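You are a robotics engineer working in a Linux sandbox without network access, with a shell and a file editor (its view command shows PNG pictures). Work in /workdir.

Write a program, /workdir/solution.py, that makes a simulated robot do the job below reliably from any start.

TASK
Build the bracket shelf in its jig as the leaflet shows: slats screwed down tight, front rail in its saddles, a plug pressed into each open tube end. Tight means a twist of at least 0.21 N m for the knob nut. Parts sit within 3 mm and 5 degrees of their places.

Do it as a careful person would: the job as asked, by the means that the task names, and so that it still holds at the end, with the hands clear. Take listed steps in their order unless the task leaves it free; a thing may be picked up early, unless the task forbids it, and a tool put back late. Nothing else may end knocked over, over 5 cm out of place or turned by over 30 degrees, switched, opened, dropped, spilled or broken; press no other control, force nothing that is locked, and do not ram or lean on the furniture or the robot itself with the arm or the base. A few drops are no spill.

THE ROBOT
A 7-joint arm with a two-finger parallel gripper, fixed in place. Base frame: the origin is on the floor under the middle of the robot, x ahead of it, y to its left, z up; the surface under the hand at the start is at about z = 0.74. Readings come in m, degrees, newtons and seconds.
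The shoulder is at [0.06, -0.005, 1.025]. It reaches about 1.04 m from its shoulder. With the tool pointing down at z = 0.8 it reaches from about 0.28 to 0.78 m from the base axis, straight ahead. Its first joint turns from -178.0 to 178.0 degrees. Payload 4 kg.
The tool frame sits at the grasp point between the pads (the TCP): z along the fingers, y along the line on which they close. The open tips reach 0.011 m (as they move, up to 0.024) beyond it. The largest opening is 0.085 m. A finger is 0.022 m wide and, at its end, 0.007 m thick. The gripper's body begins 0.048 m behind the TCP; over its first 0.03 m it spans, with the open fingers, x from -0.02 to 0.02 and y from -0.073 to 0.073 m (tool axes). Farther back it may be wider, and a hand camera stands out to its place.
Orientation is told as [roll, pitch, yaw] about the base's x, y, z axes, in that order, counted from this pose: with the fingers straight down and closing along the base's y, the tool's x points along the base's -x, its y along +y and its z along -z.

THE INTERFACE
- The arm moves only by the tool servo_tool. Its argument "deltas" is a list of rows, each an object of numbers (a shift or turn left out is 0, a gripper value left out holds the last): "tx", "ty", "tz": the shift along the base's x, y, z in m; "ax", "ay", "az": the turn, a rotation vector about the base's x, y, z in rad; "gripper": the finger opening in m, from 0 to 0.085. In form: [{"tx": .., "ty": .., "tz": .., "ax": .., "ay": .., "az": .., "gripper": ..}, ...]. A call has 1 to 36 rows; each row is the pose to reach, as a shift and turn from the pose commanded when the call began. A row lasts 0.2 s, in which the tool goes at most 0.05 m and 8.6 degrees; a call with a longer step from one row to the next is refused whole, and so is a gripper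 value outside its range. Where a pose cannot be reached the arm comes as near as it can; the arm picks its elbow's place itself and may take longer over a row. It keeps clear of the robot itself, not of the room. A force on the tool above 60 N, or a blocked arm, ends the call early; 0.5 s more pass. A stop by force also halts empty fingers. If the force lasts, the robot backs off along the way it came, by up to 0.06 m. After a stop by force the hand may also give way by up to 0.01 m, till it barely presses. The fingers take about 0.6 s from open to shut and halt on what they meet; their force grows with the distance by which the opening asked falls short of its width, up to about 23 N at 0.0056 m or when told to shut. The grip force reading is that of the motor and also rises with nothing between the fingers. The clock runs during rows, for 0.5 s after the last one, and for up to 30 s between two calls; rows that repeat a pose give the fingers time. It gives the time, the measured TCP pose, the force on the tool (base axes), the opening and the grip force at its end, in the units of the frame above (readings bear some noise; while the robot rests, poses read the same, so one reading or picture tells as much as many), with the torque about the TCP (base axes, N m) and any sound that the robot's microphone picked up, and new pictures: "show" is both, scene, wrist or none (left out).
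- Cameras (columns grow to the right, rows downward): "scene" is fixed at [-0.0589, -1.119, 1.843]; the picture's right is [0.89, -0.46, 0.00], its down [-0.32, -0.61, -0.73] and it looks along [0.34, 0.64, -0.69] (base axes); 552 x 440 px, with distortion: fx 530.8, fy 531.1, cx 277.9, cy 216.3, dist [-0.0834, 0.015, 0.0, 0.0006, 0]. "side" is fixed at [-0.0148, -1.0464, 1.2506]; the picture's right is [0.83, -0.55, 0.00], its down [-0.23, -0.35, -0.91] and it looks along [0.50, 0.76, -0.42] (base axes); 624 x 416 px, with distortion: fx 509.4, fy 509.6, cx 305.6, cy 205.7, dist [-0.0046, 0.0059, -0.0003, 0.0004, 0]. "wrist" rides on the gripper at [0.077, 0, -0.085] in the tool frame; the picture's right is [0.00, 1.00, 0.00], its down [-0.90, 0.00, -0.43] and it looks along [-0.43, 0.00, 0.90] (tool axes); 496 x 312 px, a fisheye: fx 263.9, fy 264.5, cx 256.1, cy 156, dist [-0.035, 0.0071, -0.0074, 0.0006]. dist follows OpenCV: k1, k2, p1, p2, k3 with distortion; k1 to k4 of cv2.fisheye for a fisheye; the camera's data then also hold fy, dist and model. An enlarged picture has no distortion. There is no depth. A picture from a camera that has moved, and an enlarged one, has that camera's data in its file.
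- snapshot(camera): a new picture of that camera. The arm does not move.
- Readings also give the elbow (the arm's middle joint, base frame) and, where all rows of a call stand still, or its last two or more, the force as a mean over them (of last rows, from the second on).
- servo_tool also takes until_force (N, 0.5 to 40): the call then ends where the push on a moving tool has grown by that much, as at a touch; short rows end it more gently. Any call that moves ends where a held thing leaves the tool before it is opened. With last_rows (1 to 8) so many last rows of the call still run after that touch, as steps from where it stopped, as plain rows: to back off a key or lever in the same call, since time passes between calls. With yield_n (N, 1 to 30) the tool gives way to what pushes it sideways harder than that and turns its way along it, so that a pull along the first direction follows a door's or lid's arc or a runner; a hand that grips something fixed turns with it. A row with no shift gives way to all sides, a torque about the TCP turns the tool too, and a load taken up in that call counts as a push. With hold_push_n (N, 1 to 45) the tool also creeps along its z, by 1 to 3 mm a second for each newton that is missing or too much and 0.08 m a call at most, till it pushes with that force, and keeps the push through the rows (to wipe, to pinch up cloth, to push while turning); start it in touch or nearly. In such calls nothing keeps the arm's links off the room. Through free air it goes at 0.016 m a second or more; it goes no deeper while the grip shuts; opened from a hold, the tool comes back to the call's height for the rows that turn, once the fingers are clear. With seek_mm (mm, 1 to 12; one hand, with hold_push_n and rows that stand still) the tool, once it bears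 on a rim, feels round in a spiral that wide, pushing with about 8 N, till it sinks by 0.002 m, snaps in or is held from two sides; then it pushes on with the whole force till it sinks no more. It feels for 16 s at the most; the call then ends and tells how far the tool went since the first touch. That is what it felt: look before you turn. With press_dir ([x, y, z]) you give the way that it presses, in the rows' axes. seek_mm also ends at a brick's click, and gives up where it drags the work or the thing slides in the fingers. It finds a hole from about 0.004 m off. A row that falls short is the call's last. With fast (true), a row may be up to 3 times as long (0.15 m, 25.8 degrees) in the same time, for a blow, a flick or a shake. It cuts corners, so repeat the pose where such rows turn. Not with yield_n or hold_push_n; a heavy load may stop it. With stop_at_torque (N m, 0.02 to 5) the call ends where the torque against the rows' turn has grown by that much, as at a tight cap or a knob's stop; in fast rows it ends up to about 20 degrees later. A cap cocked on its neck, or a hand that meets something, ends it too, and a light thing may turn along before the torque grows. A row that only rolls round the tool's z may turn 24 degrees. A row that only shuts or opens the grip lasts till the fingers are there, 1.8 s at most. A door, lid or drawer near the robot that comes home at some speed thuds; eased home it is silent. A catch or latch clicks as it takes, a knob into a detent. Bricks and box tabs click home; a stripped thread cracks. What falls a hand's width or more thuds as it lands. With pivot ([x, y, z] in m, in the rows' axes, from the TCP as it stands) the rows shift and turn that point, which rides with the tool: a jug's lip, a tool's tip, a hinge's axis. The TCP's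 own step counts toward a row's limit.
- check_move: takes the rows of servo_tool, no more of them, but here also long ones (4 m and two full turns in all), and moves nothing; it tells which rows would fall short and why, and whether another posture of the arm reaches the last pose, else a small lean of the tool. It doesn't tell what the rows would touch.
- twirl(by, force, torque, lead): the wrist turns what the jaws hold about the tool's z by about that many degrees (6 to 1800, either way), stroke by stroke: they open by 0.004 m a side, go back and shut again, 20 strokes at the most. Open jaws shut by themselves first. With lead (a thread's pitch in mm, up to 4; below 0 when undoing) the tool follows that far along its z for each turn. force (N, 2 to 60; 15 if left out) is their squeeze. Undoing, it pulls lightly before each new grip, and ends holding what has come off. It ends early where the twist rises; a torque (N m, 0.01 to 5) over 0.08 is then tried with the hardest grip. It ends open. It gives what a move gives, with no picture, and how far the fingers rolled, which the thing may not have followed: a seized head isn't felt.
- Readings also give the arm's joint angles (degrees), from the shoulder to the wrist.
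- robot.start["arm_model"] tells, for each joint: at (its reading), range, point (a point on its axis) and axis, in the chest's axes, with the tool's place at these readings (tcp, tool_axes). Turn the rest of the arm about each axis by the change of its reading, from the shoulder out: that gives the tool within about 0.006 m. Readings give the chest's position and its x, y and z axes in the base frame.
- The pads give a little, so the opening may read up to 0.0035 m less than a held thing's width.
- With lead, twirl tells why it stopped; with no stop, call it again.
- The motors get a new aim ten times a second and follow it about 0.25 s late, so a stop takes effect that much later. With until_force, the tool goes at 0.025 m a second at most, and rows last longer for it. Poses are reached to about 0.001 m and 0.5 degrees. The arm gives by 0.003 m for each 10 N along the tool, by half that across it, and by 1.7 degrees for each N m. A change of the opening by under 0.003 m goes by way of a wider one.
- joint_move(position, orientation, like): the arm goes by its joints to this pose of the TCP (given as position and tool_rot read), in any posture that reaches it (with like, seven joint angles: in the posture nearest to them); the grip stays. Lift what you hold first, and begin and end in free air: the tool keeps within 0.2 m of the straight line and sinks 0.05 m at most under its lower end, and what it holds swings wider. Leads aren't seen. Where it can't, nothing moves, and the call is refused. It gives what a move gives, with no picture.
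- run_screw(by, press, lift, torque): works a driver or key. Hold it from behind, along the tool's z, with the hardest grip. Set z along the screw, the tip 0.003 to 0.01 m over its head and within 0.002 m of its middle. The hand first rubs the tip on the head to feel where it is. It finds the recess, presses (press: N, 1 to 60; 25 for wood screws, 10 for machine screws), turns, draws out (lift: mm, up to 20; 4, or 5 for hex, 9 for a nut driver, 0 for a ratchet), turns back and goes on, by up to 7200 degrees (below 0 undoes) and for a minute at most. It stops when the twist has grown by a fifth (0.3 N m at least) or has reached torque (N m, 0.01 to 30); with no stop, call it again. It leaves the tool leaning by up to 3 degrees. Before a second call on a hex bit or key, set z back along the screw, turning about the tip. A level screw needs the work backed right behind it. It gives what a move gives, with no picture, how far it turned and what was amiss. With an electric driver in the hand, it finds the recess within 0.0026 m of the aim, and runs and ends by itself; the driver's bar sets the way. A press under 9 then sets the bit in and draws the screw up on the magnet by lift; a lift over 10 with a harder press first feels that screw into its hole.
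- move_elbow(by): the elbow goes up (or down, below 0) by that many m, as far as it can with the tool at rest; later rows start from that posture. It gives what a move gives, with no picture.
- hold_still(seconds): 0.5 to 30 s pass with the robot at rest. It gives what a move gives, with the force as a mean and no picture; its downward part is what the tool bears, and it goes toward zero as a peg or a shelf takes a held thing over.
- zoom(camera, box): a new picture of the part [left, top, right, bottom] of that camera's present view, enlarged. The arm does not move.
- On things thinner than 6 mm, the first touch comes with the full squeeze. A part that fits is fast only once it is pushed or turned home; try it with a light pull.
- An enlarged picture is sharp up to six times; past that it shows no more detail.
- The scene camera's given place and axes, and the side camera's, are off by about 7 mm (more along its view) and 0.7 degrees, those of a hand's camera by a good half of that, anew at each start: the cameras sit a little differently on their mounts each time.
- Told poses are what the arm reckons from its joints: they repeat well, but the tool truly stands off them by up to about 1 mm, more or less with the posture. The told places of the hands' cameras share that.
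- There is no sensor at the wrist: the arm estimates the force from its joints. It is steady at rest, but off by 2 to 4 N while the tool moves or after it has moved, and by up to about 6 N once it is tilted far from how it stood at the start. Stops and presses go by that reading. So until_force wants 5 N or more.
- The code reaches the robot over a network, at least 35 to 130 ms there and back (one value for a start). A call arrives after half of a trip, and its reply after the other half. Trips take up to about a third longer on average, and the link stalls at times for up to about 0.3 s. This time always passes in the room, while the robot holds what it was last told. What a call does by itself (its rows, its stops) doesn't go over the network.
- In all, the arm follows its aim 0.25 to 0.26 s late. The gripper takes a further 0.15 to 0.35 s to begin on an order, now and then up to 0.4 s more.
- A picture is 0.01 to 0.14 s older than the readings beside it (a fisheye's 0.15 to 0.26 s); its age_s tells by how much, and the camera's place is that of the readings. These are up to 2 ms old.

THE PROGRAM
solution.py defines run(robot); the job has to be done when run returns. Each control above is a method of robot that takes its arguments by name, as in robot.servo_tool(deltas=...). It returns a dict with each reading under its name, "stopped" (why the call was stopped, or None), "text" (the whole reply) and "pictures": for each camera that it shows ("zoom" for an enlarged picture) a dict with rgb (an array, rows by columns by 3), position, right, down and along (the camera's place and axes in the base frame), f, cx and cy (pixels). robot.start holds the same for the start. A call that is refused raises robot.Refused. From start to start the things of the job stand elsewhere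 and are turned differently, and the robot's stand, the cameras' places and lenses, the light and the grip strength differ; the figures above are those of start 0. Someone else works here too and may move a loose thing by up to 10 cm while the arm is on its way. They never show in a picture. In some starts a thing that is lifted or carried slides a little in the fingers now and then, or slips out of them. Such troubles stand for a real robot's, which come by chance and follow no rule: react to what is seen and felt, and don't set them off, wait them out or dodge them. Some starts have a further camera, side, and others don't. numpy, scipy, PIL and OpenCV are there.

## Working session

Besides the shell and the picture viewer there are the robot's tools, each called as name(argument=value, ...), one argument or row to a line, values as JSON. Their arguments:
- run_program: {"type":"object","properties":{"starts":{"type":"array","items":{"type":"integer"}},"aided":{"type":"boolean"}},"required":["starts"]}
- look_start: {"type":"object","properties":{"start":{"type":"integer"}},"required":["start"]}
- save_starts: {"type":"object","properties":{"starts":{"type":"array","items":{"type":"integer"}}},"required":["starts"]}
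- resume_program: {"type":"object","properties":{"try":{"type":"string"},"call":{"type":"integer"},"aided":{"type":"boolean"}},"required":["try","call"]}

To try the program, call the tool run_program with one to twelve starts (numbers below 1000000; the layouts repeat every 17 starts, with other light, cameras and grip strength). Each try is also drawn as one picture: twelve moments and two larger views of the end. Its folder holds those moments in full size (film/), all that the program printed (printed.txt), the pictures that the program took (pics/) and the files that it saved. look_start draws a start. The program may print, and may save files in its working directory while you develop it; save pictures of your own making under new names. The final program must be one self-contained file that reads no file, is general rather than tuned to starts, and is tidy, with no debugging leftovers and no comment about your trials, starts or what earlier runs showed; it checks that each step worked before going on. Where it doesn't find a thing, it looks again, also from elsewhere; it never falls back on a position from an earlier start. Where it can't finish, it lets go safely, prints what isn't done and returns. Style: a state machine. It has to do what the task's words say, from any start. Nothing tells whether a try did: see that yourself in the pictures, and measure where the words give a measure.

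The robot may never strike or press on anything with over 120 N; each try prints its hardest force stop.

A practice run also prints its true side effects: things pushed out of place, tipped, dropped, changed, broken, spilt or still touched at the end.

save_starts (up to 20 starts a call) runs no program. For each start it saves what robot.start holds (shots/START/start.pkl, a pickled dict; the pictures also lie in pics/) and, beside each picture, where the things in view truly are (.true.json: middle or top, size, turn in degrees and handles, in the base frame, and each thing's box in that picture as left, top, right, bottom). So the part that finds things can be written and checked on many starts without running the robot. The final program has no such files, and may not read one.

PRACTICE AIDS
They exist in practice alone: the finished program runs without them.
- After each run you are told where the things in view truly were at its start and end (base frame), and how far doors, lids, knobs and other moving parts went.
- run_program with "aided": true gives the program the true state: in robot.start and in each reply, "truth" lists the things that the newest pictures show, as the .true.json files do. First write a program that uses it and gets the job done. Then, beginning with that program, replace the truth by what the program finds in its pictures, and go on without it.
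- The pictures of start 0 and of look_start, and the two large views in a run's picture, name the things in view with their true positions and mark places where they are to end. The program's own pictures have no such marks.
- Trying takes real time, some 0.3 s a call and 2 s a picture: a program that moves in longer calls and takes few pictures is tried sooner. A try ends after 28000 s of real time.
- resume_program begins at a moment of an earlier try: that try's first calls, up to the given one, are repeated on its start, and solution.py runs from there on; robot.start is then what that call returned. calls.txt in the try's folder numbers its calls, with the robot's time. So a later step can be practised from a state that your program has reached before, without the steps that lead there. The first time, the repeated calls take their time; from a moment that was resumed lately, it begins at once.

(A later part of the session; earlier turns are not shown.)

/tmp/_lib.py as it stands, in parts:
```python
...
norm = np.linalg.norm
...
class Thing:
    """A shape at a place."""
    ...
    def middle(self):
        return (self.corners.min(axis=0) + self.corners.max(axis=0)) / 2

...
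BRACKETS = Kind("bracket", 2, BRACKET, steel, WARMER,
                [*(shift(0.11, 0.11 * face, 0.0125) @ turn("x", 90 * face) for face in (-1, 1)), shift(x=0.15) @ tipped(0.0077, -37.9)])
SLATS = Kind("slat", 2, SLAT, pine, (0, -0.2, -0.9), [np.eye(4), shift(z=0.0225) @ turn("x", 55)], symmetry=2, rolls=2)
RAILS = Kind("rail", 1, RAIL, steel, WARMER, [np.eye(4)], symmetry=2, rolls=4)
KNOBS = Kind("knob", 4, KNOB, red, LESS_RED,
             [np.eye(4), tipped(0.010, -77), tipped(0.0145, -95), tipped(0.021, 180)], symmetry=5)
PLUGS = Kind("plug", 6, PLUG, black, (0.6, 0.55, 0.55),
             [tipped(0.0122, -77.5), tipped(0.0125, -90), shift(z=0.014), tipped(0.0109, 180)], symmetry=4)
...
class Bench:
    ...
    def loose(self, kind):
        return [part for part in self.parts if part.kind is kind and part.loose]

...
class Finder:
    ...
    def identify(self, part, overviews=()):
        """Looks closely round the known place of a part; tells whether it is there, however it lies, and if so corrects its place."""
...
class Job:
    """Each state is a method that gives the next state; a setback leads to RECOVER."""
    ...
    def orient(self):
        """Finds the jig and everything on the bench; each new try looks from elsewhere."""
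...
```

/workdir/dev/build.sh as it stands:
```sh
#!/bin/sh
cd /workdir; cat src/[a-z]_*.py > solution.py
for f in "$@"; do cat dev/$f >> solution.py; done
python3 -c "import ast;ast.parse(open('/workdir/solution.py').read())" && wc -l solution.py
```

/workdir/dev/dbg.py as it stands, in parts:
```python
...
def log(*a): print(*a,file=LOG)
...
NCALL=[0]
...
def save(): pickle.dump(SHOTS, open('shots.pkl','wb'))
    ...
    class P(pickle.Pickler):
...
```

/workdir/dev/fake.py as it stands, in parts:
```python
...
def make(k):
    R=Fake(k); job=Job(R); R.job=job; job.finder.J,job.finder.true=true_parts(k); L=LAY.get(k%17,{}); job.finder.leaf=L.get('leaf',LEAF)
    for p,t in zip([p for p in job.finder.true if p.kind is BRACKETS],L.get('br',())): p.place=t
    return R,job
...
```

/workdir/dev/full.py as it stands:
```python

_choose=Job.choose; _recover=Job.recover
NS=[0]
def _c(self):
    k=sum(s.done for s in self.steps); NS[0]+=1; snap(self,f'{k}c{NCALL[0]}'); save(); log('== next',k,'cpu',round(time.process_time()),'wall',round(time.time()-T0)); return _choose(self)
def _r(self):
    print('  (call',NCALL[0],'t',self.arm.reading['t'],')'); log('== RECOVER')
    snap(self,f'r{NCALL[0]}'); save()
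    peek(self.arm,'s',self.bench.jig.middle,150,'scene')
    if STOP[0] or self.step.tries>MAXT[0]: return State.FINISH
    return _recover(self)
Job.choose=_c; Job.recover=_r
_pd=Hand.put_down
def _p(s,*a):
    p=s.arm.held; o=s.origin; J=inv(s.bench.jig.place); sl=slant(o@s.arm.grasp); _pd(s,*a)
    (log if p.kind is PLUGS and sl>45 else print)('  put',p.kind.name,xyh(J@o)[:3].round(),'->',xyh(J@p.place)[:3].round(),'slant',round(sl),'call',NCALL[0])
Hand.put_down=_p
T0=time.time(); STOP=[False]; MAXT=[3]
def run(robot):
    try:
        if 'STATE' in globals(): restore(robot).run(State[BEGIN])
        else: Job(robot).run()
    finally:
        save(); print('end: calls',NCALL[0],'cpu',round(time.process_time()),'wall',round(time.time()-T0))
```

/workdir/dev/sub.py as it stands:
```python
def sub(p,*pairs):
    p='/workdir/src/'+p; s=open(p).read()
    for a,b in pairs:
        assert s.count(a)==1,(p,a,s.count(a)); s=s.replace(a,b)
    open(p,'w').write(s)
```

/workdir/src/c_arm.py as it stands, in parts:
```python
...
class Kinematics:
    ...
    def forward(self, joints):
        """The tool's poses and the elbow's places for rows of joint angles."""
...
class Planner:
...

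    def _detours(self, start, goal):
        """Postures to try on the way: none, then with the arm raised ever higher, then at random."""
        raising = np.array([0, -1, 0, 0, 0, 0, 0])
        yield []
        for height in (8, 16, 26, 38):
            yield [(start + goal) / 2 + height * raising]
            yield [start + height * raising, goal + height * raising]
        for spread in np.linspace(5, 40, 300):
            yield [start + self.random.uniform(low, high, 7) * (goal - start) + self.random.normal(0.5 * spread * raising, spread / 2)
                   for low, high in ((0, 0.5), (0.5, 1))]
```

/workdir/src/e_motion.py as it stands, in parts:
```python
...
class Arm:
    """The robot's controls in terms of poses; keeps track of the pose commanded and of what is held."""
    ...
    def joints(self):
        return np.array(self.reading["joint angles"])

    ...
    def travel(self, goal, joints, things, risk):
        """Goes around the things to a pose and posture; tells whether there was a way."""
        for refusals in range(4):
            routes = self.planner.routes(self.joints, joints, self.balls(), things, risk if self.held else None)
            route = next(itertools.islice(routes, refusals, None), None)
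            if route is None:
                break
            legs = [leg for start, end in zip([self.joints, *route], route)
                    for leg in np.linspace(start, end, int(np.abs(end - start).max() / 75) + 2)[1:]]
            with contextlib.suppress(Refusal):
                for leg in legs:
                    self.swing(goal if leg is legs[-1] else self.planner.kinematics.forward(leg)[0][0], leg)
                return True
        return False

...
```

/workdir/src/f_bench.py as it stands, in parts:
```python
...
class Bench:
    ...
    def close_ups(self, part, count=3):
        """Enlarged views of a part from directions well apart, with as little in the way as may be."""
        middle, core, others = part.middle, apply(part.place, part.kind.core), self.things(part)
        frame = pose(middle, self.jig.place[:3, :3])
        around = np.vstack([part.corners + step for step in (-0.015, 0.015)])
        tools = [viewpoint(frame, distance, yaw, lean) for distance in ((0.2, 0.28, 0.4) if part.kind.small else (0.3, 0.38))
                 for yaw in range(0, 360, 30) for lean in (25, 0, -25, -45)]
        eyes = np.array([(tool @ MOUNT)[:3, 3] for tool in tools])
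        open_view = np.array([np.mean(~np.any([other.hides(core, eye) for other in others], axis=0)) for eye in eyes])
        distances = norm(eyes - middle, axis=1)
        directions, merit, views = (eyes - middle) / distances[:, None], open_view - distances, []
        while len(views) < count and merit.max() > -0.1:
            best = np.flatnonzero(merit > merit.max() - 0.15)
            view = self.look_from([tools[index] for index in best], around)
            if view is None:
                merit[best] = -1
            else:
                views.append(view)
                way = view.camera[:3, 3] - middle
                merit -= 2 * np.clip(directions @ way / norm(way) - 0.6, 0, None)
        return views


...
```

```bash
cd /workdir; cp -r src old/src_9; cat dev/sub.py; python3 - <<'EOF'
exec(open('/workdir/dev/sub.py').read())
sub('c_arm.py',
('''    def _detours(self, start, goal):''',
'''    def legs(self, start, end):
        """The ends of pieces of a straight line of the joints, each so short that the tool goes nearly straight."""
        places = self.kinematics.forward(np.linspace(start, end, 9))[0][:, :3, 3]
        bulge = norm(places - np.linspace(places[0], places[-1], 9), axis=1).max()
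        sag = places[[0, -1], 2].min() - places[:, 2].min()
        if np.abs(end - start).max() < 75 and bulge < 0.12 and sag < 0.03:
            return [end]
        return self.legs(start, (start + end) / 2) + self.legs((start + end) / 2, end)

    def _detours(self, start, goal):'''))
sub('e_motion.py',
('''            legs = [leg for start, end in zip([self.joints, *route], route)
                    for leg in np.linspace(start, end, int(np.abs(end - start).max() / 75) + 2)[1:]]
''','''            legs = [leg for start, end in zip([self.joints, *route], route) for leg in self.planner.legs(start, end)]
'''))
EOF
cat > dev/j1.py <<'EOF'

_swing=Arm.swing
def _sw(self,tool,joints):
    q0=self.joints.copy(); P=self.planner.kinematics.forward(np.linspace(q0,joints,9))[0][:,:3,3]
    b=norm(P-np.linspace(P[0],P[-1],9),axis=1).max()
    _swing(self,tool,joints)
    log('SW',round(float(np.abs(joints-q0).max()),1),round(b*1000),round(float(np.abs(self.joints-joints).max()),1),joints.round().tolist(),self.joints.round().tolist())
Arm.swing=_sw
def run(robot):
    job=Job(robot); job.orient(); b=job.bench
    for kind in (BRACKETS,SLATS,RAILS,KNOBS,PLUGS):
        for p in b.loose(kind)[:2]:
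            a=p.place.copy(); r=job.finder.identify(p); print(kind.name,r,(norm(Thing(p.shape,a).middle-p.middle)*1000).round(1),(a[2,:3]@p.place[2,:3]).round(3))
    save(); print('end',NCALL[0],round(time.process_time()),round(time.time()-T0))
EOF
dev/build.sh dbg.py full.py j1.py
```

```text
def sub(p,*pairs):
    p='/workdir/src/'+p; s=open(p).read()
    for a,b in pairs:
        assert s.count(a)==1,(p,a,s.count(a)); s=s.replace(a,b)
    open(p,'w').write(s)
2247 solution.py
```

run_program(
  starts=[23,6],
)

```text
start 23: the program ran to its end; ended at 305 s after 145 calls; force stops 0; side effects: none; picture: runs/050_start23/film.png
truly, at the start (base frame, m): shelf bracket middle [0.432, -0.376, 0.752], turned 179.0 degrees; shelf bracket middle [0.398, -0.476, 0.752], turned 60.0 degrees; pine slat middle [0.398, 0.178, 0.747], turned 0.0 degrees; pine slat middle [0.458, 0.277, 0.747], turned -3.0 degrees; front rail middle [0.447, 0.343, 0.752], turned 1.0 degrees; knob nut middle [0.378, -0.401, 0.75], turned -78.0 degrees; knob nut middle [0.452, -0.369, 0.75], turned -59.0 degrees; knob nut middle [0.389, -0.492, 0.75], turned -62.0 degrees; knob nut middle [0.243, -0.296, 0.75], turned 139.0 degrees; tube plug middle [0.338, 0.476, 0.758], turned -90.0 degrees; tube plug middle [0.338, 0.42, 0.758], turned -90.0 degrees; tube plug middle [0.398, 0.476, 0.758], turned -90.0 degrees; tube plug middle [0.398, 0.42, 0.758], turned -90.0 degrees; tube plug middle [0.458, 0.476, 0.758], turned -90.0 degrees; tube plug middle [0.458, 0.42, 0.758], turned -90.0 degrees
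truly, at the end (base frame, m): shelf bracket middle [0.432, -0.376, 0.752], turned 179.0 degrees; shelf bracket middle [0.398, -0.476, 0.752], turned 60.0 degrees; pine slat middle [0.398, 0.178, 0.747], turned 0.0 degrees; pine slat middle [0.458, 0.277, 0.747], turned -3.0 degrees; front rail middle [0.447, 0.343, 0.752], turned 1.0 degrees; knob nut middle [0.378, -0.401, 0.75], turned -78.0 degrees; knob nut middle [0.452, -0.369, 0.75], turned -59.0 degrees; knob nut middle [0.389, -0.492, 0.75], turned -62.0 degrees; knob nut middle [0.243, -0.296, 0.75], turned 139.0 degrees; tube plug middle [0.338, 0.476, 0.758], turned -90.0 degrees; tube plug middle [0.338, 0.42, 0.758], turned -90.0 degrees; tube plug middle [0.398, 0.476, 0.758], turned -90.0 degrees; tube plug middle [0.398, 0.42, 0.758], turned -90.0 degrees; tube plug middle [0.458, 0.476, 0.758], turned -90.0 degrees; tube plug middle [0.458, 0.42, 0.758], turned -90.0 degrees
bracket True 0.9 1.0
bracket True 0.7 1.0
slat True 2.0 1.0
slat True 2.2 1.0
rail True 2.1 1.0
knob True 1.3 0.999
knob True 1.1 0.999
plug True 2.1 0.999
plug False 0.0 1.0
end 144 73 289

start 6: the program ran to its end; ended at 256 s after 132 calls; force stops 0; side effects: none; picture: runs/050_start6/film.png
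truly, at the start (base frame, m): shelf bracket middle [0.432, -0.376, 0.752], turned 179.0 degrees; shelf bracket middle [0.398, -0.476, 0.752], turned 60.0 degrees; pine slat middle [0.398, 0.178, 0.747], turned 0.0 degrees; pine slat middle [0.458, 0.277, 0.747], turned -3.0 degrees; front rail middle [0.447, 0.343, 0.752], turned 1.0 degrees; knob nut middle [0.378, -0.401, 0.75], turned -78.0 degrees; knob nut middle [0.452, -0.369, 0.75], turned -59.0 degrees; knob nut middle [0.389, -0.492, 0.75], turned -62.0 degrees; knob nut middle [0.243, -0.296, 0.75], turned 139.0 degrees; tube plug middle [0.338, 0.476, 0.758], turned -90.0 degrees; tube plug middle [0.338, 0.42, 0.758], turned -90.0 degrees; tube plug middle [0.398, 0.476, 0.758], turned -90.0 degrees; tube plug middle [0.398, 0.42, 0.758], turned -90.0 degrees; tube plug middle [0.458, 0.476, 0.758], turned -90.0 degrees; tube plug middle [0.458, 0.42, 0.758], turned -90.0 degrees
truly, at the end (base frame, m): shelf bracket middle [0.432, -0.376, 0.752], turned 179.0 degrees; shelf bracket middle [0.398, -0.476, 0.752], turned 60.0 degrees; pine slat middle [0.398, 0.178, 0.747], turned 0.0 degrees; pine slat middle [0.458, 0.277, 0.747], turned -3.0 degrees; front rail middle [0.447, 0.343, 0.752], turned 1.0 degrees; knob nut middle [0.378, -0.401, 0.75], turned -78.0 degrees; knob nut middle [0.452, -0.369, 0.75], turned -59.0 degrees; knob nut middle [0.389, -0.492, 0.75], turned -62.0 degrees; knob nut middle [0.274, -0.214, 0.75], turned 143.0 degrees; tube plug middle [0.338, 0.476, 0.758], turned -90.0 degrees; tube plug middle [0.338, 0.42, 0.758], turned -90.0 degrees; tube plug middle [0.398, 0.476, 0.758], turned -90.0 degrees; tube plug middle [0.398, 0.42, 0.758], turned -90.0 degrees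; tube plug middle [0.458, 0.476, 0.758], turned -90.0 degrees; tube plug middle [0.458, 0.42, 0.758], turned -90.0 degrees
bracket True 1.0 1.0
bracket True 0.6 1.0
slat True 0.9 1.0
slat True 1.1 1.0
rail True 1.2 1.0
knob False 9.5 -0.089
knob True 0.9 0.998
plug False 0.0 1.0
plug False 0.0 1.0
end 132 53 240
```

```bash
cd /workdir; for r in 050_start23 050_start6; do grep '^SW' runs/$r/log.txt | awk '{print $4, $2, $3}' | sort -n | tail -4 | tr '\n' ';'; echo; grep -c '^SW' runs/$r/log.txt; grep -E 'IDENTIFY|share' runs/$r/log.txt | tail -19 | cut -c1-170; done
```

```text
3.1 66.8 68;3.2 40.0 15;3.5 26.0 14;3.9 7.9 1;
74
  share plug 3 0.78
  share plug 3 0.79
  share bracket 3 0.83
  IDENTIFY bracket True from [ 434. -371.  752.] to [ 433. -372.  751.] up [ 0. -1. -0.] shots 9 12
  share bracket 3 0.87
  IDENTIFY bracket True from [ 397. -489.  752.] to [ 397. -489.  752.] up [-0. -1.  0.] shots 12 15
  share slat 3 0.97
  IDENTIFY slat True from [458. 278. 747.] to [457. 277. 749.] up [-0.01 -0.01  1.  ] shots 15 18
  share slat 3 0.91
  IDENTIFY slat True from [399. 178. 747.] to [397. 179. 749.] up [-0.01 -0.    1.  ] shots 18 21
  share rail 3 0.96
  IDENTIFY rail True from [447. 343. 751.] to [446. 343. 752.] up [-0.    0.02  1.  ] shots 21 24
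  share knob 3 0.95
  IDENTIFY knob True from [ 453. -369.  750.] to [ 452. -369.  750.] up [-0.04  0.03  1.  ] shots 24 27
  share knob 3 0.97
  IDENTIFY knob True from [ 244. -297.  750.] to [ 243. -296.  750.] up [-0.03  0.03  1.  ] shots 27 30
  share plug 2 1.0
  IDENTIFY plug True from [337. 477. 758.] to [337. 476. 760.] up [-0.03  0.04  1.  ] shots 30 32
  IDENTIFY plug False from [337. 421. 758.] to [337. 421. 758.] up [ 0. -0.  1.] shots 32 33
3.0 49.1 69;3.1 43.5 0;4.1 37.9 8;4.2 24.7 36;
66
  share plug 3 0.78
  share plug 3 0.86
  share plug 3 0.83
  share plug 3 0.84
  share bracket 3 0.84
  IDENTIFY bracket True from [ 396. -488.  753.] to [ 396. -487.  752.] up [ 0. -1.  0.] shots 9 12
  share bracket 3 0.81
  IDENTIFY bracket True from [ 432. -371.  752.] to [ 432. -371.  752.] up [ 0. -1.  0.] shots 12 15
  share slat 3 0.97
  IDENTIFY slat True from [458. 276. 747.] to [458. 276. 748.] up [-0.    0.02  1.  ] shots 15 18
  share slat 3 1.0
  IDENTIFY slat True from [398. 177. 747.] to [398. 177. 749.] up [-0.  0.  1.] shots 18 21
  share rail 3 0.91
  IDENTIFY rail True from [447. 342. 751.] to [448. 342. 751.] up [-0.   -0.01  1.  ] shots 21 24
  IDENTIFY knob False from [ 243. -297.  751.] to [ 237. -304.  753.] up [ 1.   -0.03 -0.09] shots 24 27
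  share knob 3 0.98
  IDENTIFY knob True from [ 452. -369.  751.] to [ 452. -369.  751.] up [0.05 0.02 1.  ] shots 27 30
  IDENTIFY plug False from [337. 476. 758.] to [337. 476. 758.] up [-0. -0.  1.] shots 30 31
  IDENTIFY plug False from [337. 420. 758.] to [337. 420. 758.] up [-0. -0.  1.] shots 31 32
```

```bash
cd /workdir; cat src/d_vision.py
```

```text
# ---------------------------------------------------------------- seeing

OPPONENTS = np.array([[1 / 3, 1 / 3, 1 / 3], [1.5, -1.5, 0], [0, 1.5, -1.5]], np.float32)
BRIGHTER, WARMER, LESS_RED = np.array([1, 0, 0.0]), np.array([0, 0.7, 0.7]), np.array([0.3, -0.9, 0.3])


class View:
    """A picture with the place of its camera, and the hand that shows in it."""

    def __init__(self, picture, camera, hand=None):
        self.picture, self.camera, self.hand = picture, camera, hand
        self.rgb = cv2.GaussianBlur(picture["rgb"].astype(np.float32), (0, 0), 0.7)
        self.colours = self.rgb @ OPPONENTS.T
        self.focal = np.array([picture["f"], picture.get("fy", picture["f"])])

    def pixels(self, points, camera=None):
        local = apply(inv(self.camera if camera is None else camera), points)
        flat = local[..., :2] / np.maximum(local[..., 2:], 1e-3)
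        radius = np.maximum(norm(flat, axis=-1, keepdims=True), 1e-9)
        if self.picture.get("model") == "fisheye":
            angle = np.minimum(np.arctan(radius), 1.3)
            flat = flat / radius * angle * np.polyval([*self.picture["dist"][::-1], 1], angle ** 2)
        elif "dist" in self.picture:
            flat = flat * np.polyval([*self.picture["dist"][1::-1], 1], np.minimum(radius, 1) ** 2)
        return flat * self.focal + [self.picture["cx"], self.picture["cy"]]

    def shows(self, points, things=()):
        """Whether points are in the picture and not behind the hand or one of the things."""
        pixels = self.pixels(points)
        shown = (pixels > 3).all(axis=1) & (pixels < np.array(self.rgb.shape[1::-1]) - 4).all(axis=1)
        for thing in filter(None, (self.hand, *things)):
            shown[shown] = ~thing.hides(points[shown], self.camera[:3, 3])
        return shown

    def silhouette(self, things, spacing=0.04, margin=0):
        """The pixels that the things cover, with a margin."""
        mask = np.zeros(self.rgb.shape[:2], np.uint8)
        for thing in things:
            for piece in thing.shape.pieces(spacing):
                pixels = np.clip(self.pixels(apply(thing.place, piece)), -9999, 9999)
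                cv2.fillConvexPoly(mask, cv2.convexHull((16 * pixels).astype(np.int32)), 1, shift=4)
        return cv2.dilate(mask, np.ones((2 * margin + 1,) * 2)) > 0

    @staticmethod
    def sample(image, pixels):
        return cv2.remap(image, pixels.astype(np.float32), None, cv2.INTER_LINEAR, borderMode=cv2.BORDER_REPLICATE)

    def edges_near(self, pixels, normals, reach, tones):
        """How far along its normal each pixel's best edge lies, and how strong that is.

        A tone is the change of colour expected across the edge; with a zero tone any change counts.
        """
        steps = np.arange(-int(reach) - 2, int(reach) + 2.1, 0.5)
        line = pixels[:, None] + steps[:, None] * normals[:, None]
        along = normals[:, None, ::-1] * [-1, 1]
        profile = np.mean([self.sample(self.colours, line + k * along) for k in range(-2, 3)], axis=0)
        change, steps = profile[:, 2:] - profile[:, :-2], steps[1:-1]
        slope = np.where(tones.any(axis=1)[:, None], np.einsum("nsc,nc->ns", change, tones), norm(change, axis=2))
        middle = slope[:, 1:-1]
        peaks = np.where((middle >= slope[:, 2:]) & (middle > slope[:, :-2]), np.maximum(middle, 0), 0)
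        best = (peaks * np.exp(-0.5 * (steps[1:-1] / reach) ** 2)).argmax(axis=1)
        rows = np.arange(len(pixels))
        before, peak, after = slope[rows, best], slope[rows, best + 1], slope[rows, best + 2]
        fraction = np.clip(0.25 * (before - after) / np.minimum(before - 2 * peak + after, -1e-6), -0.25, 0.25)
        return steps[best + 1] + fraction, peaks[rows, best]


class Match:
    """The edges of a shape at a place, paired with the edges found near them in one view."""

    def __init__(self, view, shape, place, reach, tone, things):
        eye = apply(inv(place), view.camera[:3, 3])
        edges = shape.edges
        point, n1, n2, radius, hole = edges[:, :3], edges[:, 3:6], edges[:, 6:9], edges[:, 9:10], edges[:, 10] > 0
        way = (eye - point) / norm(eye - point, axis=1)[:, None]
        face1, face2 = (n1 * way).sum(axis=1)[:, None], (n2 * way).sum(axis=1)[:, None]
        outline = ((face1 > 0) != (face2 > 0))[:, 0]
        normal = np.where(outline[:, None], n1 * np.abs(face2) + n2 * np.abs(face1), n1 + n2)
        normal /= norm(normal, axis=1)[:, None]
        contour = point + radius * (normal - n1 - n2)
        seen = np.where(hole, face1[:, 0] > 0.2, np.maximum(face1, face2)[:, 0] > 0)
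        seen[seen] = ~shape.hides((point + 0.3 * MM * (n1 + n2))[seen], eye)
        seen[seen] = view.shows(apply(place, contour[seen]), things)

        self.view, self.points, self.count = view, contour[seen], int(seen.sum())
        if not self.count:
            return
        n1, n2, hole = n1[seen], n2[seen], hole[seen]
        outline = outline[seen] & ~shape.hides((point + 0.5 * MM * normal - 0.05 * way)[seen], eye)
        pixels = view.pixels(apply(place, self.points))
        along = view.pixels(apply(place, self.points + MM * np.cross(n1, n2))) - pixels
        outward = view.pixels(apply(place, self.points + MM * np.where(hole[:, None], n2, normal[seen]))) - pixels
        self.normals = along[:, ::-1] * [-1, 1] / np.maximum(norm(along, axis=1), 1e-6)[:, None]
        self.normals *= np.where((self.normals * outward).sum(axis=1) < 0, -1, 1)[:, None]
        self.scale = view.focal[0] / np.median(norm(eye - self.points, axis=1))
        tones = np.where(hole[:, None], -BRIGHTER, outline[:, None] * tone)
        offsets, strength = view.edges_near(pixels, self.normals, max(2.0, reach * self.scale), tones)
        self.found = pixels + offsets[:, None] * self.normals
        self.importance = np.where(hole, 2.0, np.where(outline, 1.0, 0.3))
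        self.clear = np.clip((strength - 1.5) / 5, 0, 1)

    def misses(self, place, camera=None):
        return ((self.view.pixels(apply(place, self.points), camera) - self.found) * self.normals).sum(axis=1)

    def agreement(self, place):
        """For each edge sample, how clearly an edge is seen right there."""
        return self.clear * (np.abs(self.misses(place)) < 0.8 + 0.5 * MM * self.scale)


def fit_edges(views, shape, place, doubt, reaches, tone=np.zeros(3), things=(), axes=None, mount_doubt=None):
    """Moves a shape from a guessed place onto its edges in the views.

    doubt is how far the guess may be off along and about the given axes or its own (mm, degrees);
    reaches are how far (mm) edges are sought, round by round. With mount_doubt the cameras are also
    corrected, all alike. Gives the place, the share of edges that agree, and that correction.
    """
    spread = np.r_[doubt, np.zeros(6) if mount_doubt is None else mount_doubt] * np.tile(np.repeat([MM, np.pi / 180], 3), 2)
    free = np.flatnonzero(spread)
    told, axes = [view.camera for view in views], place if axes is None else axes

    def unpack(values):
        motion = np.zeros(12)
        motion[free] = values * spread[free]
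        return axes @ screw(motion[:6]) @ inv(axes) @ place, screw(motion[6:])

    def misses(values):
        moved, mount = unpack(values)
        return np.concatenate([match.misses(moved, camera @ mount) for match, camera in matches])

    values = np.zeros(len(free))
    for reach in reaches:
        moved, mount = unpack(values)
        for view, camera in zip(views, told):
            view.camera = camera @ mount
        matches = [(Match(view, shape, moved, reach * MM, tone, things), camera) for view, camera in zip(views, told)]
        matches = [pair for pair in matches if pair[0].count > 10]
        if not matches:
            return place, 0.0, np.eye(4)
        importance, clear, scale = (np.concatenate([np.broadcast_to(getattr(match, name), match.count) for match, _ in matches])
                                    for name in ("importance", "clear", "scale"))
        softness = np.maximum(0.6, reach * MM * scale / 4)
        slope = np.array([misses(values + 0.01 * step) - misses(values) for step in np.eye(len(free))]).reshape(len(free), len(clear)).T / 0.01
        for _ in range(6):
            miss = misses(values)
            weight = 0.1 * importance * clear / (softness ** 2 + miss ** 2)
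            values = values - np.linalg.solve(slope.T * weight @ slope + np.eye(len(free)), slope.T @ (weight * miss) + values)
    moved, mount = unpack(values)
    for view, camera in zip(views, told):
        view.camera = camera @ mount
    return moved, importance @ np.concatenate([match.agreement(moved) for match, _ in matches]) / importance.sum(), mount


def slid_along(views, shape, place, tone=np.zeros(3), things=()):
    """Long edges fit wherever a shape lies along them; gives the place along them that is clearly best borne out, or else the given one."""
    def borne_out(trial):
        matches = [Match(view, shape, trial, 2 * MM, tone, things) for view in views]
        return sum(match.importance @ (match.agreement(trial) - 0.3) for match in matches if match.count)

    lengthwise = np.eye(3)[np.ptp(shape.corners, axis=0) > 0.1]
    trials = [place @ pose(slide * axis) for axis in lengthwise for slide in np.arange(-0.1, 0.101, 0.004)]
    return max([place, *trials], key=lambda trial: borne_out(trial) + 10 * (trial is place))


def ramp(values, low, high):
    """-1 at low and +1 at high."""
    return np.clip(2 * (values - low) / (high - low) - 1, -1, 1)


def tints(rgb):
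    """Brightness, redness and yellowness on log scales."""
    logs = np.log(rgb + 8)
    return np.stack([logs.mean(axis=-1), logs[..., 0] - logs[..., 1], logs[..., 1] - logs[..., 2]], axis=-1)


class Plan:
    """Views laid together into a map of tints, seen from above, at a height over a frame's floor."""

    def __init__(self, views, frame, area, height, cell, things=()):
        self.frame, self.cell = frame, cell
        self.xs, self.ys = np.arange(area[0], area[1], cell), np.arange(area[2], area[3], cell)
        points = apply(frame, np.stack(np.meshgrid(self.xs, self.ys, height, indexing="ij"), axis=-1).reshape(-1, 3))
        size = len(self.xs), len(self.ys)
        total, weights = np.zeros((*size, 3)), np.zeros((*size, 1))
        for view in views:
            weight = view.shows(points, things) / (norm(points[:, :2] - view.camera[:2, 3], axis=1) + 0.1) ** 6
            total += weight.reshape(weights.shape) * tints(view.sample(view.rgb, view.pixels(points).reshape(*size, 2)))
            weights += weight.reshape(weights.shape)
        self.seen, self.tints = weights[..., 0] > 0, total / np.maximum(weights, 1e-9)

    def search(self, cue, shape, rest, turns, band=0.006):
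        """The likeliest places of a shape that lies as rest says, with their scores, best first.

        cue tells from a tint how much it is the shape's (-1 to 1). A score is near 1 where the
        shape's footprint is filled with that tint and the tint ends there.
        """
        corners = apply(rest, shape.corners)
        size = int((norm(corners[:, :2], axis=1).max() + 2 * band) / self.cell) + 1
        steps, levels = np.arange(-size, size + 1) * self.cell, np.linspace(*np.percentile(corners[:, 2], [0, 100]), 7)
        distance = shape.distance(apply(inv(rest), np.stack(np.meshgrid(steps, steps, levels, indexing="ij"), axis=-1))).min(axis=2)
        inside, outside = distance <= 1e-6, (distance > band) & (distance < 2 * band)
        kernel = (0.6 * inside / inside.sum() - 0.4 * outside / outside.sum()).astype(np.float32)
        evidence = (self.seen * cue(self.tints)).astype(np.float32)
        scores, angles = np.full(evidence.shape, -np.inf), np.zeros(evidence.shape)
        for angle in turns:
            turned = cv2.warpAffine(kernel, cv2.getRotationMatrix2D((size, size), float(angle), 1), kernel.shape)
            score = cv2.filter2D(evidence, -1, turned, borderType=cv2.BORDER_CONSTANT)
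            angles[score > scores], scores = angle, np.maximum(scores, score)
        peaks = np.argwhere((scores >= cv2.dilate(scores, np.ones((9, 9)))) & (scores > 0.2))
        found = [(scores[i, j], self.frame @ shift(self.xs[i], self.ys[j]) @ turn("z", angles[i, j]) @ rest) for i, j in peaks]
        return sorted(found, key=lambda pair: -pair[0])[:40]


def cover(view, evidence, shape, place):
    """Slides and turns a shape on its plane until its silhouette takes in the most evidence; gives that sum and the place."""
    def taken_in(trial):
        return evidence[view.silhouette([Thing(shape, trial)], spacing=1)].sum()

    best, middle = (taken_in(place), place), shape.corners.mean(axis=0)
    for size in np.repeat([4, 2, 1, 0.5], 3):
        steps = [screw(size * np.array([4 * MM * x, 4 * MM * y, 0, 0, 0, 0.025 * spin]))
                 for x, y, spin in itertools.product((-1, 0, 1), repeat=3)]
        best = max(((taken_in(trial), trial) for trial in (best[1] @ about(middle, step) for step in steps)),
                   key=lambda pair: pair[0])
    return best


def support(views, evidences, points, things):
    """How well the views' evidence (for or against, pixel by pixel) bears out that a part is at each of some points."""
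    found = np.array([map_coordinates(evidence, view.pixels(points).T[::-1], order=1) for view, evidence in zip(views, evidences)])
    likely = (found > 0).sum(axis=0) >= min(2, len(views) - 1)
    for view, row in zip(views, found):
        row[likely] *= view.shows(points[likely], things)
    inside = np.zeros(len(points))
    for thing in things:
        inside[likely] += thing.distance(points[likely]) < -2 * MM
    return np.where(likely, found.sum(axis=0) / (np.abs(found).sum(axis=0) + 1) - 0.3 * inside, np.clip(found.min(axis=0), -0.3, 0))


class Hull:
    """A block of space, with the support for a part being at each point of it."""

    def __init__(self, views, evidences, frame, low, high, cell, things):
        self.frame, self.low, self.cell = frame, np.asarray(low), cell
        self.grid = np.stack(np.meshgrid(*map(np.arange, low, high, [cell] * 3), indexing="ij"), axis=-1)
        slabs = np.array_split(apply(frame, self.grid.reshape(-1, 3)), 10)
        self.values = np.concatenate([support(views, evidences, slab, things) for slab in slabs]).reshape(self.grid.shape[:3])
        self.random = np.random.default_rng(0)

    def clear(self, thing):
        """Takes the space round a thing out of the search."""
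        self.values[thing.distance(apply(self.frame, self.grid)) < 0.012] = -0.3

    def scores(self, core, middles, turns):
        cells = (core @ turns.transpose(0, 2, 1) + middles[:, None] - self.low) / self.cell
        return map_coordinates(self.values, cells.reshape(-1, 3).T, order=1, cval=-1).reshape(len(middles), -1).mean(axis=1)

    def score(self, core, place):
        """The mean support for the core points of a shape at a place."""
        local = inv(self.frame) @ place
        return self.scores(core, local[None, :3, 3], local[None, :3, :3])[0]

    def search(self, core, count, trials=1500):
        """So many differing places, however turned, at which the core points are best supported; with their scores, best first."""
        centre, random = core.mean(axis=0), self.random
        core = core - centre
        size = norm(core, axis=1).max()
        levers = [norm(np.delete(core, axis, 1), axis=1).max() for axis in range(3)]
        seeds = self.grid.reshape(-1, 3)[np.argsort(self.values, axis=None)[-trials:]]
        turns = Rotation.random(trials, random_state=random).as_matrix()
        middles, scores = seeds - 0.8 * np.einsum("nij,nj->ni", turns, random.choice(core, trials)), np.full(trials, -np.inf)
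        for number, reach in enumerate(np.geomspace(0.4 * size, 0.25 * self.cell, 90)):
            if number % 15 == 14:
                kept = np.resize(np.argsort(-scores)[:len(scores) // 2], int(0.75 * len(scores)))
                middles, turns, scores = middles[kept], turns[kept], scores[kept]
            moves = random.normal(0, reach, (len(scores), 6)) * (random.random((len(scores), 6)) < 0.4)
            pivots = random.choice(core, len(scores))
            tried_turns = turns @ Rotation.from_rotvec(moves[:, 3:] / levers).as_matrix()
            tried_middles = middles + np.einsum("nij,nj->ni", turns, moves[:, :3] + pivots) - np.einsum("nij,nj->ni", tried_turns, pivots)
            tried = self.scores(core, tried_middles, tried_turns)
            better = tried > scores
            middles[better], turns[better], scores[better] = tried_middles[better], tried_turns[better], tried[better]
        found = []
        for index in np.argsort(-scores):
            place = self.frame @ pose(middles[index], turns[index]) @ pose(-centre)
            if len(found) < count and all(apart(place, other)[1] > 10 for _, other in found):
                found.append((scores[index], place))
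        return found
```

```bash
cd /workdir; python3 - <<'EOF'
exec(open('/workdir/dev/sub.py').read())
sub('f_bench.py',
('''distances[:, None], open_view - distances, []''','''distances[:, None], open_view / max(open_view.max(), 0.3) - distances, []'''))
EOF
cat > /tmp/cu.py <<'EOF'
import sys; sys.argv=sys.argv[:1]
exec(open('/workdir/dev/fake.py').read())
for k in (6,3):
    R,job=make(k); job.orient(); b=job.bench
    for p in b.loose(PLUGS):
        t0=time.time(); V_=b.close_ups(p); d=[(v.camera[:3,3]-p.middle) for v in V_]; d=[x/norm(x) for x in d]
        print(k,p.middle.round(3),len(V_),[round(float(np.degrees(np.arccos(a@c)))) for a,c in itertools.combinations(d,2)],round(time.time()-t0),R.worst)
EOF
timeout 500 python3 /tmp/cu.py; cat /tmp/s1.py | head -30; cat dev/idents.py | head -30
```

```text
6 [0.338 0.476 0.758] 3 [45, 45, 76] 2 []
6 [0.338 0.42  0.758] 3 [48, 61, 50] 1 []
6 [0.398 0.476 0.758] 3 [45, 45, 60] 1 []
6 [0.398 0.42  0.758] 3 [48, 13, 50] 1 []
6 [0.458 0.476 0.758] 3 [45, 45, 60] 1 []
6 [0.458 0.42  0.758] 3 [48, 61, 50] 1 []
3 [0.752 0.133 0.758] 3 [45, 45, 60] 1 []
3 [0.713 0.093 0.758] 3 [45, 45, 76] 1 []
3 [0.795 0.09  0.758] 3 [45, 45, 60] 1 []
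3 [0.755 0.051 0.758] 3 [45, 45, 76] 1 []
3 [0.837 0.048 0.758] 3 [45, 45, 41] 1 []
3 [0.798 0.008 0.758] 3 [45, 45, 60] 1 []
import sys; __name__='m'
exec(open('/workdir/dev/hunts.py').read())
run='046_start59'
out,V=searches(run)
print([(n,a) for n,_,a,_ in out])
for name,s0 in (('r723',150),('r801',170)):
    n,job,a,views=[o for o in out if o[0]==name][0]
    b,f=job.bench,job.finder
    b.parts=[p for p in b.parts if not (p.loose and p.kind is SLATS)]
    kind=SLATS
    hull=f.hull(Part(kind,np.eye(4)),views,*BENCH_SPACE,0.007)
    s,place=hull.search(kind.core,1)[0]; p=Part(kind,place); b.parts.append(p)
    print('hunt',s,(p.middle*1000).round(),p.place[2,:3].round(2))
    b.close_ups=lambda part:V[s0:s0+3]
    print(f.identify(p,views),(p.middle*1000).round(),p.place[2,:3].round(2),fit_edges(V[s0:s0+3],p.shape,p.place,(0.1,)*6,(1.5,),f.tone(p),b.things(p,b.top))[1]); continue
    def ff(self,part,vs,guesses,doubt,reaches,others):
        t=time.time(); r=_fit(self,part,vs,guesses,doubt,reaches,others)
        for g,(pl,ag) in zip(guesses,r): print('   ',g[2,:3].round(2),pl[2,:3].round(2),(Thing(SLAT,pl).middle*1000).round(),round(ag,2))
        print('  time',time.time()-t)
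        best=max(r,key=lambda x:x[1])[0]
        t=time.time()
        for c in SLAT.corners[SLAT.corners[:,0]>0]:
            rr=_fit(self,part,vs,[best@about(c,turn('x',a)) for a in range(20,360,20)],doubt,reaches,others)
            print('  roll',c,np.round([x[1] for x in rr],2))
        print('  time',time.time()-t)
        return r
    Finder.fit=ff
    print(f.identify(p,views)); Finder.fit=_fit
import sys; ARGS=sys.argv[1:]; __name__='m'
exec(open('/workdir/dev/hunts.py').read())
ims=[]; names=[]
_share=Finder.colour_share; LAST={}
def _s(self,part,views):
    LAST['share']=r=_share(self,part,views); return r
Finder.colour_share=_s
for run in ARGS:
    out,V=searches(run)
    ids=[(m[1],m[2]=='True',np.array(m[3].split(),float)*MM,int(m[4]),int(m[5])) for m in re.finditer(r'IDENTIFY (\w+) (\w+) from \[(.*?)\] .*?shots (\d+) (\d+)',open(f'/workdir/runs/{run}/log.txt').read())]
    seen=[]
    for k,(n,job,a,views) in enumerate(out):
        b,f=job.bench,job.finder; nxt=out[k+1][2] if k+1<len(out) else 9999
        b.parts=[p for p in b.parts if not p.loose or f.confirm(p,views)]
        for kind in filter(b.missing,LAID_OUT):
            hull=f.hull(Part(kind,np.eye(4)),views,*BENCH_SPACE,0.007)
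            for _ in range(b.missing(kind)):
                s,place=hull.search(kind.core,1)[0]; p=Part(kind,place); hull.clear(p)
                rec=[i for i in ids if i[0]==kind.name and a<i[3]<nxt and norm(i[2]-p.middle)<(0.02 if kind.small else 0.08) and i[4]-i[3]>1]
                if not rec or s<0.05: continue
                _,ok,_,s0,s1=rec[0]; b.close_ups=lambda part:V[s0:s1]; b.parts.append(p); t=time.time(); LAST['share']=-1
                r=f.identify(p,views); ag=fit_edges(V[s0:s1],p.shape,p.place,(0.1,)*6,(1.5,),f.tone(p),b.things(p,b.top))[1]
                print(run,n,kind.name,'was',ok,'now',r,f'agree {ag:.2f} share {LAST["share"]:.2f}','shots',s0,s1,(p.middle*1000).round(),'up',p.place[2,:3].round(2),f'{time.time()-t:.0f}s',flush=True)
                if not (ok and r):
                    for v in V[s0:s1]:
                        im=draw(v,[(p.shape,p.place)]); ims.append(cv2.resize(im,(400,int(400*im.shape[0]/im.shape[1])),interpolation=cv2.INTER_AREA)); names.append(f'{n} {r}')
                if not r: b.parts.remove(p)
if ims: mont(ims,3,names,out=f'/workdir/pics/id_{ARGS[0]}.png')
```

```bash
cd /workdir; (timeout 400 python3 /tmp/s1.py 2>&1 | cut -c1-200 | head -12 > /tmp/o1.txt &) ; timeout 500 python3 dev/fake.py 0 3 6 12 2>&1 | cut -c1-220 | head -40; cat /tmp/o1.txt; grep -n -E '^\s+\[(35[5-9]|36[0-9]|37[0-4])\]' runs/049_start23/log.txt | cut -c1-260
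```

```text
layout 0 15
   knob taken at slant 15
   put knob [-262.  -19.    0.  115.] -> [125. -35.   0. 180.] up 1.0
   sim 641 cpu 40 hits [(np.float64(-3.1), "plug in the rail's left end", ['open_to', 'push_home', '_ph2', 'secure']), (np.float64(-3.1), "plug in the rail's right end", ['open_to', 'push_home', '_ph2', 'secure'])]
layout 3 15
   put knob [-254. -101.    0. -115.] -> [125. -75.   0. 180.] up 1.0
   rail taken at slant 15
   put rail [ -5. 417.   0.  -2.] -> [-35. 365.   0.   0.] up 1.0
   sim 635 cpu 33 hits [(np.float64(-3.1), "plug in the rail's left end", ['open_to', 'push_home', '_ph2', 'secure']), (np.float64(-3.1), "plug in the rail's right end", ['open_to', 'push_home', '_ph2', 'secure'])]
layout 6 15
   sim 570 cpu 26 hits [(np.float64(-3.1), "plug in the rail's left end", ['open_to', 'push_home', '_ph2', 'secure']), (np.float64(-3.1), "plug in the rail's right end", ['open_to', 'push_home', '_ph2', 'secure'])]
layout 12 15
   put knob [-242.  -67.    0. -135.] -> [125. -35.   0. 180.] up 1.0
   sim 591 cpu 30 hits [(np.float64(-3.1), "plug in the rail's left end", ['open_to', 'push_home', '_ph2', 'secure']), (np.float64(-3.1), "plug in the rail's right end", ['open_to', 'push_home', '_ph2', 'secure'])]
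[('r44', 11), ('r215', 41), ('r423', 77), ('r574', 108), ('r723', 135), ('r801', 155), ('r882', 175)]
hunt 0.6520893493550428 [ 328. -335.  941.] [-0.05 -0.97  0.25]
True [ 331. -324.  967.] [0.   0.3  0.95] 0.9377524361106047
hunt 0.6297737820214784 [ 332. -330.  947.] [-0.03 -0.88  0.47]
True [ 339. -328.  969.] [ 0.02 -0.37  0.93] 0.9555439261899042
415:  [355] servo 1  t=550.5 p=[683.6 188.5 814.0] F=[0.4 1.2 0.1] w=41.6 
416:  [356] joint   t=552.4 p=[693.5 223.3 890.9] F=[0.9 -1.0 0.5] w=41.6 
417:  [357] joint   t=554.2 p=[683.5 233.7 817.2] F=[0.8 0.8 -0.5] w=41.6 
418:  [358] servo 1  t=554.9 p=[683.4 233.8 817.1] F=[0.8 1.1 2.2] w=41.6 
421:  [360] servo 1  t=555.9 p=[682.4 231.9 803.5] F=[1.4 -0.3 0.0] w=41.6 
422:  [361] servo 7 {'until_force': 10} t=557.9 p=[682.6 224.2 768.9] F=[1.1 1.2 -0.8] w=41.6 
423:  [362] servo 1  t=559.6 p=[682.6 224.5 769.1] F=[1.1 0.6 -0.4] w=25.2 
424:  [363] servo 5  t=561.1 p=[683.1 224.2 819.5] F=[1.5 -1.1 0.2] w=25.2 
425:  [364] joint   t=564.3 p=[531.3 208.1 809.7] F=[2.6 0.7 0.2] w=25.2 
426:  [365] joint   t=568.1 p=[363.2 79.1 1094.0] F=[1.0 -1.0 -0.2] w=25.2 
427:  [366] joint   t=570.3 p=[348.8 63.9 1047.7] F=[0.3 -0.8 0.5] w=24.8 
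428:  [367] servo 3  t=572.6 p=[349.1 63.9 1088.1] F=[1.0 -0.4 0.9] w=24.8 
429:  [368] joint   t=576.4 p=[405.2 74.1 1083.2] F=[1.3 -1.4 -0.5] w=24.8 
430:  [369] joint   t=579.0 p=[455.1 114.1 1067.1] F=[0.2 0.1 -0.8] w=24.8 
431:  [370] joint   t=581.5 p=[336.2 123.4 981.0] F=[1.8 -1.7 0.1] w=24.8 
432:  [371] joint   t=584.0 p=[222.0 137.5 973.0] F=[2.0 -1.0 1.2] w=24.8 
433:  [372] servo 6  t=585.5 p=[222.1 76.2 966.6] F=[1.6 -1.5 1.1] w=24.8 out of reach, approached as far as the arm can: row 5 (row 5: the arm would meet the robot's body; short by 0.005 m and 0.0 degrees)
436:  [373] servo 8 {'until_force': 15} t=587.7 p=[221.8 76.3 1006.7] F=[1.3 -1.0 0.3] w=24.8 
437:  [374] joint   t=592.6 p=[557.1 5.1 1073.8] F=[1.7 0.3 0.5] w=24.8 
```

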